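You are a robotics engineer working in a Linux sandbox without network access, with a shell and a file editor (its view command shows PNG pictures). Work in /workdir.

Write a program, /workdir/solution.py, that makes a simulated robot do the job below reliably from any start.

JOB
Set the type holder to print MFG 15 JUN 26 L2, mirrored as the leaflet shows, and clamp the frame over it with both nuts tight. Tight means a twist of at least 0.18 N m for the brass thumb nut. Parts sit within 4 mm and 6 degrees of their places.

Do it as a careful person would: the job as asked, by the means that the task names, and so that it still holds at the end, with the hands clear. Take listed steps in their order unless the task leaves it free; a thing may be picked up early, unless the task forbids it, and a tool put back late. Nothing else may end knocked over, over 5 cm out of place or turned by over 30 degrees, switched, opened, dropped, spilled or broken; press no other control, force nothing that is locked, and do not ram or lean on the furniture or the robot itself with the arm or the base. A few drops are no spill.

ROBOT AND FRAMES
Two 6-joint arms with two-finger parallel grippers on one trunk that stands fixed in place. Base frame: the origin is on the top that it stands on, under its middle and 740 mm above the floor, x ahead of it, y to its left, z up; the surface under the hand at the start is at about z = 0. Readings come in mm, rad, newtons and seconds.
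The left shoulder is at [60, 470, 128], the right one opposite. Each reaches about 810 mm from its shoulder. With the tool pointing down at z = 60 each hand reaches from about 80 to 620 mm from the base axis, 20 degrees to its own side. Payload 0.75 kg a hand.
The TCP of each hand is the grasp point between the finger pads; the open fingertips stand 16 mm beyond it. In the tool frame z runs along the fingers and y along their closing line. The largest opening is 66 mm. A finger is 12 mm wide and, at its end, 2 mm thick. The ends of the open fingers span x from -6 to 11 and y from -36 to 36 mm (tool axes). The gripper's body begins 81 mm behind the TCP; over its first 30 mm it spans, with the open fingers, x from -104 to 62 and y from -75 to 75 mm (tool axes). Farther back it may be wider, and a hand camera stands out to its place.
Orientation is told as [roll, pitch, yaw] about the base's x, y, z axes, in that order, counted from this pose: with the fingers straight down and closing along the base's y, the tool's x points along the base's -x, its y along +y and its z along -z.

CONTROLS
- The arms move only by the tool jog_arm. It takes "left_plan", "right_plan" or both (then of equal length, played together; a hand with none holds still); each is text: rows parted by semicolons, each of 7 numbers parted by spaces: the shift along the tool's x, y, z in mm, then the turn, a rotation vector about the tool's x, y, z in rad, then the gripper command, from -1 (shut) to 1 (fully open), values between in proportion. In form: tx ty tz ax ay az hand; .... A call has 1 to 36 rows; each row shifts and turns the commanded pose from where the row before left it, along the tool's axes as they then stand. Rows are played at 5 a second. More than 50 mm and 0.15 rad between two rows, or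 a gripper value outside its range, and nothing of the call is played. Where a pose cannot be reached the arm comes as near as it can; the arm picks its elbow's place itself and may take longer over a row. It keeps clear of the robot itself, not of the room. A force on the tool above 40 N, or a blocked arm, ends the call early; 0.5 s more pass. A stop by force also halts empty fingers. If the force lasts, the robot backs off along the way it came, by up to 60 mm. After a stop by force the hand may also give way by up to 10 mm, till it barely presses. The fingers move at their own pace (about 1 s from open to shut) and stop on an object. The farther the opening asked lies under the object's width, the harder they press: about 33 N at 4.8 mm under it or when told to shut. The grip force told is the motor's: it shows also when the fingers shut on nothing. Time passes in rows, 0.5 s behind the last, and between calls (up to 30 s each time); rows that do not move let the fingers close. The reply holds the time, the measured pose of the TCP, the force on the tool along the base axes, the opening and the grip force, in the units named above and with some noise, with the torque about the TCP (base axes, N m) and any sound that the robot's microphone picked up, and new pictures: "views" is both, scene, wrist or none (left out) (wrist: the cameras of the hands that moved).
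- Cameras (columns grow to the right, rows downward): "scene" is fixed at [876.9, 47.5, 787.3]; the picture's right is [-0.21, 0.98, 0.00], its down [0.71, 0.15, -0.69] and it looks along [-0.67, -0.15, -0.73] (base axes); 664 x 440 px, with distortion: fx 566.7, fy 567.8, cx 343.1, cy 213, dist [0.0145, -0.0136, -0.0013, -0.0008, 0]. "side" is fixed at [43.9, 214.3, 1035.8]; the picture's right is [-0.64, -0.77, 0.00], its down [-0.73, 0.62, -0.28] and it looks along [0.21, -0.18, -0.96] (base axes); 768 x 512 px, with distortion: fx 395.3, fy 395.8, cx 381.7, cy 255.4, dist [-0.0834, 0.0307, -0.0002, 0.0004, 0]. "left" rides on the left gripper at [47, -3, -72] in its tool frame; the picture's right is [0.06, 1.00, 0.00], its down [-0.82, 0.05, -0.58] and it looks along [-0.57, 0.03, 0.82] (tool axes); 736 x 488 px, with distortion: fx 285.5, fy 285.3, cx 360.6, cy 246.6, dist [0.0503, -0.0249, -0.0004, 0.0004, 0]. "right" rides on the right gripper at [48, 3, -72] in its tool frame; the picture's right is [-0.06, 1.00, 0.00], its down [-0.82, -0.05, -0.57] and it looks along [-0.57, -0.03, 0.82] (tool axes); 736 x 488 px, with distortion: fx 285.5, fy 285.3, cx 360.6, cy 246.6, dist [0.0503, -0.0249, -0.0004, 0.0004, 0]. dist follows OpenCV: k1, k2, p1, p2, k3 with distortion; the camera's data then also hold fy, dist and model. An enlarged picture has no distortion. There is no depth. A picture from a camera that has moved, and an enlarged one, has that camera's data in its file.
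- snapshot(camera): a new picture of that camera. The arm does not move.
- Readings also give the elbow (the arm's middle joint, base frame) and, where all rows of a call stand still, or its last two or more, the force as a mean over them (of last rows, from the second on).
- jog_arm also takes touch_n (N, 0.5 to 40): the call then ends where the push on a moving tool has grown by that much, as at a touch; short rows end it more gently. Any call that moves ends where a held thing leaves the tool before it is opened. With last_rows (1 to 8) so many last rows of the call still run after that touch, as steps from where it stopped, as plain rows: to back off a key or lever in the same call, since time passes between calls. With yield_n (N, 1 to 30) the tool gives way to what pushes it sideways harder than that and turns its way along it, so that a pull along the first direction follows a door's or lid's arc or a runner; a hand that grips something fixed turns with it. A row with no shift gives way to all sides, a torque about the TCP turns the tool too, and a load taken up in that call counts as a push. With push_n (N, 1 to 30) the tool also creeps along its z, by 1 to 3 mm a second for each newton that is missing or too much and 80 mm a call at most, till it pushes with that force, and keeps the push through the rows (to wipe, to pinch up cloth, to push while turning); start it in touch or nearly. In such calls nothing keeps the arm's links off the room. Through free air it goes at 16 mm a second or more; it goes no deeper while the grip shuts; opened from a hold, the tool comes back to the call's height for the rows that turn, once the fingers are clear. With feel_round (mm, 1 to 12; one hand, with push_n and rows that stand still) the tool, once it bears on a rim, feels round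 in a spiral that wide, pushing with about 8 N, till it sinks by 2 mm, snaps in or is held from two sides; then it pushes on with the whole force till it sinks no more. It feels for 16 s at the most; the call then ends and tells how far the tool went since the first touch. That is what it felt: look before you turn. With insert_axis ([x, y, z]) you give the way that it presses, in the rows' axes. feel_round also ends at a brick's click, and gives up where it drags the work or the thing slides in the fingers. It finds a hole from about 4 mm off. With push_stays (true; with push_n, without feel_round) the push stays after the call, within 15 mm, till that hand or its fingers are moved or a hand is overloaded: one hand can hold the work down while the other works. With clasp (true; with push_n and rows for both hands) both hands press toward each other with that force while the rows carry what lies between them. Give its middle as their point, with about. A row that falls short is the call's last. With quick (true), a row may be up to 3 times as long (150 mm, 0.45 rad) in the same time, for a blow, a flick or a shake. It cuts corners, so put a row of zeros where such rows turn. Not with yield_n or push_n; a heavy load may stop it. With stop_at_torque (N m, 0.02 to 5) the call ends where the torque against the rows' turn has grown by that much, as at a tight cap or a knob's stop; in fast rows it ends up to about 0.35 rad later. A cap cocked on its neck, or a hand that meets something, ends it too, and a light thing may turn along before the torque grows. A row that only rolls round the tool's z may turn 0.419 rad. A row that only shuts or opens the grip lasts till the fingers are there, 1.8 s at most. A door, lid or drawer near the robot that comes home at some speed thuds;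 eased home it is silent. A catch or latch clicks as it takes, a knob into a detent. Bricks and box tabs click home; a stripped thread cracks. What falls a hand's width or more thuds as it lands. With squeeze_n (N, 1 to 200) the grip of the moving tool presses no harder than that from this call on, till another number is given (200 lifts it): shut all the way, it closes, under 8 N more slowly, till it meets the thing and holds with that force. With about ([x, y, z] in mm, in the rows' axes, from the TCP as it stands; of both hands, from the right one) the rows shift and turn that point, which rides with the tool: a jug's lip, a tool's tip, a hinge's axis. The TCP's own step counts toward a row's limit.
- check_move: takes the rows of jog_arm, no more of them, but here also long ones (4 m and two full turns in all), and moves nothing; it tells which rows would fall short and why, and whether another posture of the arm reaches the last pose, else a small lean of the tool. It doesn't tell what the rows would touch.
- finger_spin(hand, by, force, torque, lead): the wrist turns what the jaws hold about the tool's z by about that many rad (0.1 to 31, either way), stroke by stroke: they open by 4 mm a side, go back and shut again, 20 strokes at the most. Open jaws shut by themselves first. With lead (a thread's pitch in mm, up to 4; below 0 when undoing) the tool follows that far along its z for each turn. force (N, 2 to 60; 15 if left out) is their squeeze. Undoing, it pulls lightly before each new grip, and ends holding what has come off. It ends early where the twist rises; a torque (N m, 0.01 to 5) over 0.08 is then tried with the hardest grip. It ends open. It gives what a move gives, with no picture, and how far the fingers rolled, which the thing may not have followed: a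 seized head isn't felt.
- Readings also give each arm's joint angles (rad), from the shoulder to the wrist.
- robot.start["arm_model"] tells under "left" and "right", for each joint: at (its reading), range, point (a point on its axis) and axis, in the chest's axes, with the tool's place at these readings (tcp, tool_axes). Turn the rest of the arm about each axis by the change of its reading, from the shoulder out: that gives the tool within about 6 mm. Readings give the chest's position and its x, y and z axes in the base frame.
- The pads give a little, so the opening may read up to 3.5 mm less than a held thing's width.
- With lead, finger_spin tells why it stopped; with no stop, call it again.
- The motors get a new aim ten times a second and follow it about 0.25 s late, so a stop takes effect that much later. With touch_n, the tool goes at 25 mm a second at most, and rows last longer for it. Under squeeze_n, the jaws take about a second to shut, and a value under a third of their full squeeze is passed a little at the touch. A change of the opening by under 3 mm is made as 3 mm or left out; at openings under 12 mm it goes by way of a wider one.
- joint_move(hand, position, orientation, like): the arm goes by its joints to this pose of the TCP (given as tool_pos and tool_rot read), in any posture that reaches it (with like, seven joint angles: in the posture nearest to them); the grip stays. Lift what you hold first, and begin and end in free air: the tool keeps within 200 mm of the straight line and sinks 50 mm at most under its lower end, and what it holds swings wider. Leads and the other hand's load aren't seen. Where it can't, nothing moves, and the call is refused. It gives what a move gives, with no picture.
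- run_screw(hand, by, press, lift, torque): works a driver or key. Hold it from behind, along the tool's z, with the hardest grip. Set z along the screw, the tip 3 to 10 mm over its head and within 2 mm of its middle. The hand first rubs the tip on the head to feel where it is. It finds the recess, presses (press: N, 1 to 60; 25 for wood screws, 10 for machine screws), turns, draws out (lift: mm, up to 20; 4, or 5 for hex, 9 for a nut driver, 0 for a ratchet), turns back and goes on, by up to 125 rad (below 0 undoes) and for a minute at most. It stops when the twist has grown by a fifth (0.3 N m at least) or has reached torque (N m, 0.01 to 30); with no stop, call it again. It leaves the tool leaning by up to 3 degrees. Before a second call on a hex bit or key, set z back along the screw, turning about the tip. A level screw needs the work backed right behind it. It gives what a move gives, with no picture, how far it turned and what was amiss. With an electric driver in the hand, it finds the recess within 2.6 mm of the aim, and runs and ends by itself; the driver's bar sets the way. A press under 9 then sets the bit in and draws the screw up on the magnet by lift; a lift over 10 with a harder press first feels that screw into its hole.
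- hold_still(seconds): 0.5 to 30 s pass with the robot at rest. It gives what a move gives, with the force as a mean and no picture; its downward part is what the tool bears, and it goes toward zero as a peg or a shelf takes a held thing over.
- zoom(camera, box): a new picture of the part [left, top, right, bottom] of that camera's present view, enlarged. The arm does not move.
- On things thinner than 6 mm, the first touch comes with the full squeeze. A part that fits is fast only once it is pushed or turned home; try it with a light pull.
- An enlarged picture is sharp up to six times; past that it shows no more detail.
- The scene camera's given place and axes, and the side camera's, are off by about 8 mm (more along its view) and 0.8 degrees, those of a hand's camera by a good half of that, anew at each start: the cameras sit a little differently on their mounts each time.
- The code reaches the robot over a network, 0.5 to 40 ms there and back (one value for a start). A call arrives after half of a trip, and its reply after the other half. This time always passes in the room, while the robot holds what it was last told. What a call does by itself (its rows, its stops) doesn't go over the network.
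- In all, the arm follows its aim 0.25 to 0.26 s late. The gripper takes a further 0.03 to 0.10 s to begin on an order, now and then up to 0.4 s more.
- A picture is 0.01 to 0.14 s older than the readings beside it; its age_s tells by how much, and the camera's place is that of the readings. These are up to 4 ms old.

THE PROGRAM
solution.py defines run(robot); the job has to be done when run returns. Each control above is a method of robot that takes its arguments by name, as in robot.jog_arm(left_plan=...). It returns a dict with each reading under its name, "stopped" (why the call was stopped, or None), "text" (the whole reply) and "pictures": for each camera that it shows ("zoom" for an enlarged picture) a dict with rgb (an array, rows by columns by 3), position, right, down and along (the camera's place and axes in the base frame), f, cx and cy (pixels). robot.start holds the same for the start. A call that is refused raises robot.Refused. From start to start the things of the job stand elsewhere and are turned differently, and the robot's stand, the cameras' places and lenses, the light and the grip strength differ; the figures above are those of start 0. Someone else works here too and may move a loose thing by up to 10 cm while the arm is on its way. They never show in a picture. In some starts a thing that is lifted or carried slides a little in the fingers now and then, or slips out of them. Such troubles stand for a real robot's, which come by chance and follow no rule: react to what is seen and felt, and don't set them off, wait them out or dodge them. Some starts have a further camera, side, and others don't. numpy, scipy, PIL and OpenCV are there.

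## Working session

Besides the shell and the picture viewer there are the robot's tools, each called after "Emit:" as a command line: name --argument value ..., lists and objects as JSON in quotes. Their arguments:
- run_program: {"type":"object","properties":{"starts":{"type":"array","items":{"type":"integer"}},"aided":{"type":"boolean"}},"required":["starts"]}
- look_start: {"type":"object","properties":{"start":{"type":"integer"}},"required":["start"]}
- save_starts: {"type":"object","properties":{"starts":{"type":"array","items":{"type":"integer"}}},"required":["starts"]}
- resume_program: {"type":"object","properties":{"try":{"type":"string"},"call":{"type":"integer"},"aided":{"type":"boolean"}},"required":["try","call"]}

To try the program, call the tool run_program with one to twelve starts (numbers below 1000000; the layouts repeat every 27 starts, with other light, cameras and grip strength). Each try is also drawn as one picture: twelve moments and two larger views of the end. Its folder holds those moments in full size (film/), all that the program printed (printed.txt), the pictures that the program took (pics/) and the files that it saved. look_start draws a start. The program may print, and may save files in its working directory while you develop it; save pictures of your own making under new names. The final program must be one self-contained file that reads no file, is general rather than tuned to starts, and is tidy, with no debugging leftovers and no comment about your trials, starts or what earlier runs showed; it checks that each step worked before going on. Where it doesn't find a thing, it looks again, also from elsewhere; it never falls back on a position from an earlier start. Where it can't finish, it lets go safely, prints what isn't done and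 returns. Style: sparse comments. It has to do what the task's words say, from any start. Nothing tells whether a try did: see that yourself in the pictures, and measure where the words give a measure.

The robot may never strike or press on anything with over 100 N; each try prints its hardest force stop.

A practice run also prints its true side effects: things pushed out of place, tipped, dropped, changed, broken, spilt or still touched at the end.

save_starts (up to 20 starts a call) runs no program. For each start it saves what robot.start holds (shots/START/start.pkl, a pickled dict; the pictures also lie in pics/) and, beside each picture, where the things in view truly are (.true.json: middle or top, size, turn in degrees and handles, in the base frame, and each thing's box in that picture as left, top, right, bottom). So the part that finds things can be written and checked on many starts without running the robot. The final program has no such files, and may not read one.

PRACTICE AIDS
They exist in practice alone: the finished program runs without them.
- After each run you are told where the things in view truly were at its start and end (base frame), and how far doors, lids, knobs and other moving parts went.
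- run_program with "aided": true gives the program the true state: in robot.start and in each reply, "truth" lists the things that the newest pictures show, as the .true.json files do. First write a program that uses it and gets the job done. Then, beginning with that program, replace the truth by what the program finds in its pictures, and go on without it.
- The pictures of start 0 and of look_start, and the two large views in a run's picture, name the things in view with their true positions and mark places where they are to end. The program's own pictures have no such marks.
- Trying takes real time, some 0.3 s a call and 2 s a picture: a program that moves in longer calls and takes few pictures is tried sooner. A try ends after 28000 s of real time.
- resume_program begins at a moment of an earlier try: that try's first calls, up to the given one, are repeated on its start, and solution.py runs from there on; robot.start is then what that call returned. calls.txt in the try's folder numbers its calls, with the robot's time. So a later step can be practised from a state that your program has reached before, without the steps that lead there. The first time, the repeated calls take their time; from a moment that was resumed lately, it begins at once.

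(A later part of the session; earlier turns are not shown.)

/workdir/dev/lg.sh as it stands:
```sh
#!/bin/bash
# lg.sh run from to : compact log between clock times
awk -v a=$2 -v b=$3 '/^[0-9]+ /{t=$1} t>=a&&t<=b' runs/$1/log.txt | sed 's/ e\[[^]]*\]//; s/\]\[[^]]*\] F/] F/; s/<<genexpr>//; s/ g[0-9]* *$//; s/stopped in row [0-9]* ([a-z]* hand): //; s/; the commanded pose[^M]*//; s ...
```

```bash
cd /workdir && dev/lg.sh 043_start12 96 112 120 | grep -v "rise<"; dev/lg.sh 043_start17 96 108 120| grep -v "rise<"; dev/lg.sh 043_start2 690 712 150; ls runs/043_start2/pics/*zoom.png | tail -3; dev/lg.sh 043_start2 360 380 150 | grep -v "settle<\|overview"
```

```text
96 l insert at[164.9 201.8 82.5] miss[-1.9 1. 0.1] F[0.5 0.1 -5. ] w15.8
97 l insert at[166.8 201.4 83.7] miss[0. 0.6 1.3] F[3.7 -6.7 0.7] w29.8
!! dropped 1
!!! dropped 1
100 l free_hands<persist at[165.6 201.9 127.4] miss[-1.2 0.5 -2.6] F[-0.7 0.3 -4.3] w35.8
## step 1
104 l travel<pick at[461.4 189.1 94.4] miss[-1.9 -2. -3. ] F[-10.2 3.9 0.8] w35.8
!! 1 isn't where it was
!!! 1 isn't where it was
## step 1
107 l travel<pick at[439.8 194.6 95.8] miss[0.5 -0.5 -1.6] F[5.8 -3.2 2. ] w35.8
!! 1 isn't where it was
!!! 1 isn't where it was
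## step 1
98 l free_hands<persist at[207.4 234.6 130.2] miss[-0. 0.9 0.2] F[-0.6 2.6 -4.1] w35.8
## step 1
101 l travel<pick at[511.7 173. 90.3] miss[-1.2 -2.8 -7.1] F[-7. 3.1 1.3] w35.8
102 l settle<travel at[515.7 175.1 99.9] miss[2.8 -0.7 2.5] F[13. -6.5 0.1] w35.8
!! 1 isn't where it was
!!! 1 isn't where it was
## step 1
105 l travel<pick at[499. 196.1 93.4] miss[-1.5 -0.9 -4. ] F[2.3 -2.1 0.6] w35.8
!! 1 isn't where it was
!!! 1 isn't where it was
## step 1
691 l travel<overview at[100.6 189.4 219.3] miss[0.6 -0.6 -0.7] F[0.1 6.3 -2.7] w35.8
695 l travel<overview at[362.9 21. 130.6] miss[3. 0.3 0.6] F[7.7 -9.7 3. ] w35.8
 fit711 rescue<locate s0.50 n23 d[9.4 -7.8 3.8][0.1 0.1 7.1] H:[-18.9 155.5 -30.2] [-0.1 0.2 96.6]
 fit712 rescue<locate s0.48 n22 d[5. -10.7 2.5][0.4 0. -22.6] H:[-19.9 155.8 -31.5] [0.2 0.4 97. ]
 fit713 rescue<locate s0.38 n21 d[-1.6 -11.4 4.1][0.2 -0. 16.3] H:[-19.6 155.2 -29.9] [0.1 0.3 165.8]
 fit714 rescue<locate s0.40 n23 d[-8. -9.1 -0.2][0. 0.1 -5.2] H:[-18.7 155.2 -34.2] [-0.1 0. 174.4]
 fit715 rescue<locate s0.22 n17 d[-6.7 -1.4 1.4][-0.1 -0.4 -15.6] H:[-21.6 150.7 -32.6] [-0.6 -0. -166. ]
 fit716 rescue<locate s0.27 n17 d[-17.2 4.1 5.2][0.1 -0.4 16.1] H:[-14.5 158.8 -28.8] [-0.3 -0.4 -104.4]
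 fit717 rescue<locate s0.55 n34 d[-8.6 10.9 7.1][0.1 -2.8 6.9] H:[-15.8 154.6 -26.9] [-2.1 -2.3 -83.5]
 fit718 rescue<locate s0.53 n33 d[-3.2 12.1 5.4][-1. -2.9 -22.4] H:[-17.8 154.9 -28.6] [-2.5 -2.2 -82.9]
 fit719 rescue<locate s0.32 n18 d[1.1 12.8 4.5][-0.2 0. 16.1] H:[-19.3 156.6 -29.5] [-0.2 0.1 -14.3]
 fit720 rescue<locate s0.28 n18 d[6.9 5. -0.2][0.2 -0.1 7.4] H:[-19.9 151.1 -34.2] [0.2 -0.1 6.9]
 fit721 rescue<locate s0.28 n16 d[6.5 3.9 3.9][-0.3 0.3 -10.9] H:[-23.1 152.7 -30.1] [-0.4 0.2 18.7]
 fit722 rescue<locate s0.24 n10 d[17.9 -4.4 5.6][0.1 0.2 1.6] H:[-13.9 159.4 -28.4] [-0. 0.2 61.2]
 fit723 rescue<locate s0.46 n21 d[10.2 -9.4 5.4][0.4 0.2 7. ] H:[-17.3 156.3 -28.6] [0.1 0.5 96.5]
 fit724 rescue<locate s0.30 n10 d[8.8 -13.3 7. ][0.6 -0.1 -1.6] H:[-19.6 160.4 -27. ] [0.5 0.6 117.9]
 fit725 rescue<locate s0.35 n17 d[-1.4 -14.3 3.5][0.1 0.7 15.5] H:[-18.3 157.7 -30.5] [-0.9 0.3 165.1]
 fit726 rescue<locate s0.67 n36 d[-5.7 -7. 4.5][0.5 0. 4.9] H:[-21. 153.1 -29.5] [0. -0.8 -175.6]
 fit727 rescue<locate s0.59 n32 d[-8.1 -4.2 2. ][0.1 -0.3 -24.7] H:[-21.8 153.8 -32. ] [-0.4 -0.2 -175.2]
 fit728 rescue<locate s0.39 n16 d[-17. 5.9 5.6][-0.1 -0.3 17.9] H:[-13.1 157.8 -28.4] [-0.4 -0.1 -102.6]
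 fit729 rescue<locate s0.38 n20 d[-7.6 11.4 4. ][-0.2 0.1 -2.8] H:[-15.3 153.6 -30. ] [-0.1 0.3 -93.3]
 fit730 rescue<locate s0.15 n10 d[-5.3 -4.8 0.5][0.2 -0.1 -7.1] H:[-33.6 148.4 -33.5] [0.1 -0.2 -67.5]
 fit731 rescue<locate s0.29 n15 d[-0.6 12.8 5. ][-0.3 -0.1 5.8] H:[-20.8 157.5 -29. ] [-0.3 -0. -24.7]
 fit732 rescue<locate s0.44 n27 d[5.8 7.3 3.2][0.1 0.2 6.4] H:[-20.9 153.4 -30.8] [0.1 0.2 5.9]
 fit733 rescue<locate s0.16 n11 d[4. 2.7 1.1][-0. 0.1 -3.1] H:[-24.7 150.5 -32.9] [-0.1 0.1 26.5]
 fit734 rescue<locate s0.43 n16 d[18.2 -5.7 5.6][-0. 0.3 13.4] H:[-12.6 158.9 -28.4] [-0.2 0.3 72.9]
700 l travel<overview at[296.8 403.8 130. ] miss[-3.3 -0.8 0. ] F[0.1 -1.2 4. ] w35.8
 fit735 rescue<locate s0.47 n41 d[-10.3 -6.4 -1.5][0.2 0.1 -14. ] H:[-442.4 54.4 -35.5] [0.1 0.3 75.5]
 fit736 rescue<locate s0.20 n16 d[-6.5 5.4 -0.3][-0.3 0.1 -2.1] H:[-450.3 56.4 -34.3] [-0.3 -0.2 117.5]
 fit737 rescue<locate s0.27 n21 d[13.7 1.7 0.9][-0.1 0.2 15.6] H:[-461.4 70.2 -33.1] [-0.4 -0.1 165.2]
 fit738 rescue<locate s0.19 n15 d[-13.6 -2.2 -0.8][-0.1 -0.2 0.4] H:[-435.2 66.8 -34.8] [0.3 -0.2 179.9]
 fit739 rescue<locate s0.16 n14 d[-6.2 4.8 -1.1][-0.2 -0. -0.2] H:[-441. 63.6 -35.1] [-0.1 0.3 -150.7]
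 fit740 rescue<locate s0.34 n34 d[5.6 9. -7.1][-1.2 0.1 5.8] H:[-443.9 55.3 -41.1] [-0.6 1.3 -114.7]
 fit741 rescue<locate s0.58 n62 d[10.7 8.7 -4.1][0.4 -2. -11.2] H:[-440.1 53.9 -38.1] [-1.3 -2. -101.7]
 fit742 rescue<locate s0.24 n25 d[6. -7.7 -4.1][0.7 0.1 1. ] H:[-452.5 55.7 -38.1] [0.7 -0.3 -59.5]
 fit743 rescue<locate s0.37 n31 d[8.4 -6.1 -17.4][0.2 -0.2 15.6] H:[-444.6 55.2 -51.4] [0.1 -0.3 -14.9]
 fit744 rescue<locate s0.28 n30 d[12.5 1.4 -1.4][0.1 0.8 -13.8] H:[-436.3 66. -35.4] [0.1 0.8 -14.2]
 fit745 rescue<locate s0.18 n15 d[1.2 -8.9 -1.2][0.6 0.3 6.6] H:[-443.3 57.5 -35.2] [0.5 0.4 36.2]
 fit746 rescue<locate s0.46 n41 d[-5.2 -10.1 0.2][-0.2 -0.1 18.9] H:[-442.7 55.1 -33.8] [-0.1 -0.2 78.5]
 fit747 rescue<locate s0.40 n38 d[-8.8 -7.3 -5.4][0.5 -2.4 -8.6] H:[-441.6 55.8 -39.4] [2.2 -1.5 80.9]
 fit748 rescue<locate s0.24 n23 d[-10.1 4.5 2.9][0.4 0.4 -5.1] H:[-447.7 53.7 -31.1] [-0.1 0.7 114.5]
 fit749 rescue<locate s0.21 n19 d[-10.2 11.9 -5.9][-1.4 -0.2 15.2] H:[-446. 49.2 -39.9] [-0.3 -2.1 164.8]
 fit750 rescue<locate s0.31 n27 d[-13.3 1.3 0.6][0.2 -0.2 -11.2] H:[-435.5 63.3 -33.4] [0.4 0.3 168.3]
 fit751 rescue<locate s0.21 n19 d[-0.4 11.5 -2.6][-0.7 0.1 14.9] H:[-442.7 54.9 -36.6] [-0.1 0.9 -135.5]
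 fit752 rescue<locate s0.49 n39 d[8.2 4.5 -1.1][-0.2 -0. 13.5] H:[-449. 55.3 -35.1] [-0.1 0.2 -107. ]
 fit753 rescue<locate s0.35 n29 d[10.2 7.6 1.3][-0.3 0.2 -10.2] H:[-441.3 54.5 -32.7] [-0.1 0.4 -100.7]
 fit754 rescue<locate s0.24 n18 d[4.2 8.4 -4. ][-0.3 -0.5 8. ] H:[-439.3 65.2 -38. ] [-0.5 -0.3 -52.5]
 fit755 rescue<locate s0.21 n19 d[3.3 -10. -5.6][0.3 -1.8 9.5] H:[-451. 54.4 -39.6] [-0.1 -1.8 -20.9]
 fit756 rescue<locate s0.27 n24 d[12.4 -0.4 -1.5][0.1 0.2 -8.9] H:[-436.3 64.2 -35.5] [0.1 0.2 -9.4]
 fit757 rescue<locate s0.28 n26 d[-0.4 -11.5 0.8][0.5 1. 11.9] H:[-443.4 54.5 -33.2] [0.2 1.1 41.4]
 fit758 rescue<locate s0.34 n28 d[4.3 8. 1.5][0.1 -0.1 15.6] H:[-453.4 72.4 -32.5] [0.1 -0. 75.1]
706 l travel<overview at[200.4 -50.9 126.2] miss[2.6 -0.6 -3.8] F[3.7 -10. 2.3] w35.8
 fit759 rescue<locate s0.24 n28 d[-3.8 -7.7 4.1][-0. 0.4 10.9] H:[201.9 3.5 -29.9] [-0.3 0.3 100.4]
 fit760 rescue<locate s0.24 n27 d[-7.1 -1.7 -0.1][-0.1 -1.1 -4.1] H:[199.1 2. -34.1] [1.1 -0.7 115.5]
 fit761 rescue<locate s0.15 n17 d[-9.4 2.5 3.7][-0.4 -0.5 -3.1] H:[201. 0.4 -30.3] [0.6 -0.7 146.4]
 fit762 rescue<locate s0.18 n22 d[-0.2 6.3 0.9][0.2 0.3 8. ] H:[194.4 1. -33.1] [0.4 -0.3 -172.5]
 fit763 rescue<locate s0.41 n49 d[-7.2 3.6 -0.5][-1.2 -1.3 -11.7] H:[202.2 7.7 -34.5] [-2.2 1.2 -162.2]
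 fit764 rescue<locate s0.16 n18 d[1.9 9.9 -0.6][0. -1.6 -0.9] H:[201.8 0.6 -34.6] [-1.7 -1. -121.4]
 fit765 rescue<locate s0.15 n18 d[8.2 5.5 0.2][-0. 0.1 8.3] H:[199.6 -0.9 -33.8] [0.1 0.1 -82.1]
 fit766 rescue<locate s0.27 n32 d[7.1 1. 3.2][0.3 1.6 -3.4] H:[198.6 1.6 -30.8] [1.1 1.3 -63.8]
 fit767 rescue<locate s0.16 n17 d[10.1 -3.2 2.2][0.5 0.6 -5.5] H:[201.3 -0.6 -31.8] [0.6 0.4 -36. ]
 fit768 rescue<locate s0.40 n41 d[5.4 -4.1 3.6][0.9 -0.3 16.2] H:[199.5 3.2 -30.4] [0.9 -0.3 15.7]
 fit769 rescue<locate s0.42 n43 d[7.3 -7.2 4. ][0.3 0.5 -15. ] H:[204.1 4.7 -30. ] [0.1 0.6 14.5]
 fit770 rescue<locate s0.16 n16 d[5.9 -8.7 4.4][0.3 -0. 1.2] H:[204.7 8. -29.6] [0.3 0.1 60.7]
 fit771 rescue<locate s0.19 n21 d[-5.3 -4.7 -3.4][-0. 0.7 12.7] H:[198.8 1.9 -37.4] [-0.6 0.5 102.2]
 fit772 rescue<locate s0.17 n20 d[-6.7 2.3 -0.3][-0.1 -0.9 -13.2] H:[195.5 0.4 -34.3] [0.8 -0.6 106.3]
 fit773 rescue<locate s0.16 n18 d[-11.3 -2.3 -0.7][-0.2 -0. 3. ] H:[205.1 3.6 -34.7] [-0.1 -0.2 152.5]
 fit774 rescue<locate s0.41 n45 d[-13.4 0.3 -1.2][-0.2 -0.5 13.5] H:[207.6 6.9 -35.2] [-0.8 0.4 -166.9]
 fit775 rescue<locate s0.26 n25 d[-3.4 1.5 2.4][-1.2 0. -9.7] H:[197.9 7.6 -31.6] [-0.4 1.6 -160.2]
 fit776 rescue<locate s0.18 n19 d[4.3 5.2 1.2][0. -0.6 0.4] H:[196.5 1. -32.8] [-0.6 -0.4 -120.1]
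 fit777 rescue<locate s0.18 n21 d[9.2 3.7 -1.8][0. 0.1 12.5] H:[197.8 -1.9 -35.8] [0.1 0. -78. ]
 fit778 rescue<locate s0.31 n36 d[6. 3.2 -0.4][-0.1 -0. -5.1] H:[199.9 3.7 -34.4] [-0.1 0. -65.6]
 fit779 rescue<locate s0.20 n22 d[9.8 -1.5 4.3][-0.3 0. -1. ] H:[201.9 1. -29.7] [-0.3 0.1 -31.5]
 fit780 rescue<locate s0.34 n35 d[4.2 -2.7 4.1][-0.2 -0. 9.2] H:[198.4 4.6 -29.9] [-0.2 -0. 8.7]
 fit781 rescue<locate s0.36 n36 d[4.3 -2.5 2.8][1.1 -0.4 -12.2] H:[199.1 7.3 -31.2] [1.2 -0.1 17.4]
 fit782 rescue<locate s0.23 n24 d[-0.6 -2.2 1.7][0.8 -0.8 -21.2] H:[195.8 5.6 -32.3] [1.1 -0.3 38.3]
711 l travel<overview at[58.4 -18.2 124.5] miss[-0.2 0.4 -5.5] F[0.6 -0.3 2.2] w35.8
 fit783 rescue<locate s0.32 n25 d[8.8 9.3 2.3][-0.1 0. 0.7] H:[-36.7 -171.3 -31.7] [-0.1 -0.1 90.2]
 fit784 rescue<locate s0.49 n41 d[-17. 4.8 -5.2][-0.6 -0.5 4.7] H:[-23.3 -197.3 -39.2] [0.1 -0.9 124.2]
 fit785 rescue<locate s0.31 n26 d[-0. 10.5 -0.1][0.5 -0.3 1.9] H:[-32.8 -189.2 -34.1] [0.5 0.6 151.4]
 fit786 rescue<locate s0.25 n21 d[7.2 -6.1 -1.2][0.1 0.2 4.7] H:[-34.6 -174. -35.2] [0.3 -0.1 -175.8]
 fit787 rescue<locate s0.24 n21 d[-0.8 13.1 -3.9][-0.3 -0. 9.2] H:[-20.3 -191.2 -37.9] [-0.1 0.3 -141.3]
 fit788 rescue<locate s0.25 n25 d[2.8 -11.6 1.6][0.2 0.1 1.7] H:[-38.9 -176.7 -32.4] [0.3 -0.2 -118.8]
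 fit789 rescue<locate s0.33 n30 d[15.4 2.9 -3.5][-0. 0.3 0.8] H:[-24.7 -195.6 -37.5] [0.2 0.3 -89.6]
 fit790 rescue<locate s0.37 n34 d[13.3 -4.9 2.1][-1. 0.1 8. ] H:[-25.2 -194.1 -31.9] [-0.8 0.6 -52.4]
 fit791 rescue<locate s0.43 n38 d[-7.1 -8.1 -1.9][0.3 0.1 1.3] H:[-37.7 -183.5 -35.9] [0.3 0. -29.1]
 fit792 rescue<locate s0.34 n28 d[-8.8 5.3 1.7][-0.1 -0.2 -3.1] H:[-36.2 -174.8 -32.3] [-0.1 -0.2 -3.5]
 fit793 rescue<locate s0.32 n26 d[0.7 -12.3 -4.3][0.3 -0.2 9.3] H:[-20.8 -190.5 -38.3] [0.4 -0.1 38.8]
 fit794 rescue<locate s0.23 n18 d[-2.6 9.6 0.4][-0.1 -0.1 1.7] H:[-37. -177.5 -33.6] [-0.1 -0.1 61.3]
 fit795 rescue<locate s0.30 n28 d[-8.4 13.8 -1.6][-0.2 -0.1 -0.9] H:[-41.4 -188.5 -35.6] [-0.1 -0.2 88.7]
 fit796 rescue<locate s0.33 n31 d[-10.6 7.4 1. ][1.2 0.2 9.4] H:[-28.6 -193.1 -33. ] [0.6 1.4 129. ]
 fit797 rescue<locate s0.48 n43 d[5.4 10.3 -0.8][0.7 0.5 -4. ] H:[-37.4 -186.2 -34.8] [-0.3 1. 145.6]
 fit798 rescue<locate s0.29 n25 d[9. -3.5 0.9][-0.4 -0.3 -0.9] H:[-36.4 -176.6 -33.1] [0.4 -0.7 178.6]
 fit799 rescue<locate s0.25 n23 d[-0.6 13.4 -1.6][0.2 -0.5 9.8] H:[-20.4 -191.5 -35.6] [-0.5 -0.5 -140.6]
 fit800 rescue<locate s0.31 n24 d[3.8 -11.5 2.1][0.4 0.1 5.1] H:[-39.3 -177.6 -31.9] [0.3 -0.4 -115.4]
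 fit801 rescue<locate s0.29 n27 d[15.7 4.2 -3.6][-0.2 0.4 1. ] H:[-23.4 -195.9 -37.6] [0.2 0.5 -89.4]
 fit802 rescue<locate s0.32 n30 d[12.9 -6.5 0.9][-0.7 0.2 7.4] H:[-26.8 -194.5 -33.1] [-0.6 0.6 -53.1]
 fit803 rescue<locate s0.49 n38 d[-6.2 -9.8 -0.5][-0.6 -0.1 0.2] H:[-37.8 -185.5 -34.5] [-0.6 0. -30.2]
 fit804 rescue<locate s0.25 n21 d[-6.8 3.5 0.4][-0.1 -0.4 -0.5] H:[-34.3 -176.6 -33.6] [-0.1 -0.4 -0.9]
 fit805 rescue<locate s0.28 n25 d[2. -11.6 -2.7][0.8 -0.1 10.3] H:[-20.1 -189.3 -36.7] [0.8 0.1 39.8]
 fit806 rescue<locate s0.16 n15 d[-3.1 -8.1 -0.5][-0.6 -0.3 -6.6] H:[-22. -186.9 -34.5] [-0.4 -0.5 52.9]
!! 2 wasn't found standing
!!! 2 wasn't found standing
## step 7
runs/043_start2/pics/822_zoom.png
runs/043_start2/pics/825_zoom.png
runs/043_start2/pics/828_zoom.png
 fit454 rescue<locate s0.44 n36 d[-10.7 1.7 -2.5][-0.2 -0.2 5. ] H:[-267.1 52.3 -36.5] [-0. -0.3 94.5]
 fit455 rescue<locate s0.29 n23 d[-7.7 4.7 -4.3][-0.6 0. -16.4] H:[-265.6 54. -38.3] [-0.4 -0.6 103.2]
 fit456 rescue<locate s0.18 n16 d[1.6 9.8 -1.3][-0.1 0. 2. ] H:[-271.7 55.4 -35.3] [-0.1 -0.1 151.6]
 fit457 rescue<locate s0.94 n84 d[-3.3 6.4 3.7][0.2 0.4 4.9] H:[-262.1 56.6 -30.3] [0.6 -0.3 -175.5]
 fit458 rescue<locate s0.94 n84 d[0.4 7.2 3.7][0.3 0.3 -25. ] H:[-262.1 56.6 -30.3] [0.5 -0.3 -175.5]
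 fit459 rescue<locate s0.18 n18 d[4.3 -2.1 -2. ][-0.4 0.2 1.6] H:[-269.3 60.4 -36. ] [-0. 0.5 -118.8]
 fit460 rescue<locate s0.54 n55 d[0.5 -2.6 -2. ][0.5 0. 4.9] H:[-267.9 62.5 -36. ] [0.4 -0.4 -85.6]
 fit461 rescue<locate s0.57 n60 d[-0.2 -5. 9. ][-2. 1. -24.6] H:[-269.8 60.7 -25. ] [-1.4 2. -85.1]
 fit462 rescue<locate s0.17 n15 d[-1.7 -7.4 -0.4][0. 0.1 1.8] H:[-270.5 57.5 -34.4] [0.1 0.1 -28.7]
 fit463 rescue<locate s0.62 n56 d[3.1 -3.9 3.3][-0.5 -0.1 5. ] H:[-262.3 59.1 -30.7] [-0.5 -0.1 4.6]
 fit464 rescue<locate s0.48 n40 d[-0.3 -8.1 -0.4][0.1 -0.2 -21.1] H:[-261.5 55.9 -34.4] [0.2 -0.1 8.5]
 fit465 rescue<locate s0.16 n14 d[-4.1 -0.6 0.4][-0. 0. 5.8] H:[-266.8 59.2 -33.6] [-0. 0. 65.4]
 fit466 rescue<locate s0.42 n39 d[-0.5 4.4 5.8][2.5 0.1 5.5] H:[-269.7 62.5 -28.2] [1.9 2.1 95. ]
 fit467 rescue<locate s0.52 n48 d[1.5 3.6 5.5][1.9 -0.2 -24.4] H:[-269.1 62.6 -28.5] [1.3 1.7 95.1]
 fit468 rescue<locate s0.19 n17 d[3.2 11.7 -1.7][-0.1 0. -1.4] H:[-274. 54.6 -35.7] [-0.1 -0.1 148.1]
 fit469 rescue<locate s0.53 n45 d[-3.5 6.4 4.7][0.2 -1.3 3.6] H:[-261.9 56.6 -29.3] [-2. -0.2 -176.9]
 fit470 rescue<locate s0.56 n48 d[-0.1 6.7 0.8][1.5 -0.6 -26.1] H:[-262. 57.2 -33.2] [-0.3 -2.4 -176.6]
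 fit471 rescue<locate s0.22 n17 d[5.5 -3.2 -1.8][-0.6 0.1 1.8] H:[-270.8 59.9 -35.8] [-0.2 0.7 -118.7]
 fit472 rescue<locate s0.38 n30 d[2. 9.6 -0. ][-0.3 -0.2 5.7] H:[-255.8 61. -34. ] [-0.4 0.1 -84.7]
 fit473 rescue<locate s0.56 n45 d[1.3 -5.1 8.3][-2.9 0.7 -23.9] H:[-269.1 59.4 -25.7] [-2.3 2.3 -84.3]
 fit474 rescue<locate s0.14 n12 d[-8.9 -11.5 -0.9][0.1 -0.2 -0.6] H:[-278.8 57.6 -34.9] [0. -0.2 -31. ]
 fit475 rescue<locate s0.49 n43 d[3. -5.1 -2.9][0.7 -0.2 4.6] H:[-262.4 57.9 -36.9] [0.7 -0.2 4.2]
 fit476 rescue<locate s0.51 n45 d[0. -5.9 -2.8][-0.5 -0.1 -25.2] H:[-262.4 57.9 -36.8] [-0.5 -0.2 4.4]
 fit477 rescue<locate s0.17 n15 d[-2.9 2.9 -0.3][-0.4 -0.3 7.5] H:[-269.3 62. -34.3] [-0.2 -0.4 67. ]
377 l travel<grab at[297.1 217.2 84.9] miss[-0.1 -1. 2.7] F[0. 0. 3.8] w43.8
 fit478 grab<stand_up s0.98 n96 d[1.5 0.4 1.4][-0.9 -0.1 0.1] H:[-263.6 56.1 -28.9] [-0.3 1.4 -175.5]
378 l travel<grab at[296.8 220.7 56.5] miss[0.1 1. -0.1] F[0. -0.6 3.2] w43.8
 fit479 grab<stand_up s0.00 n0 d[0. 0. 0.][0. 0. 0.] H:[-263.6 56.1 -28.9] [-0. -0. -175.5]
!! a fallen part wasn't seen clearly
!!! a fallen part wasn't seen clearly
```

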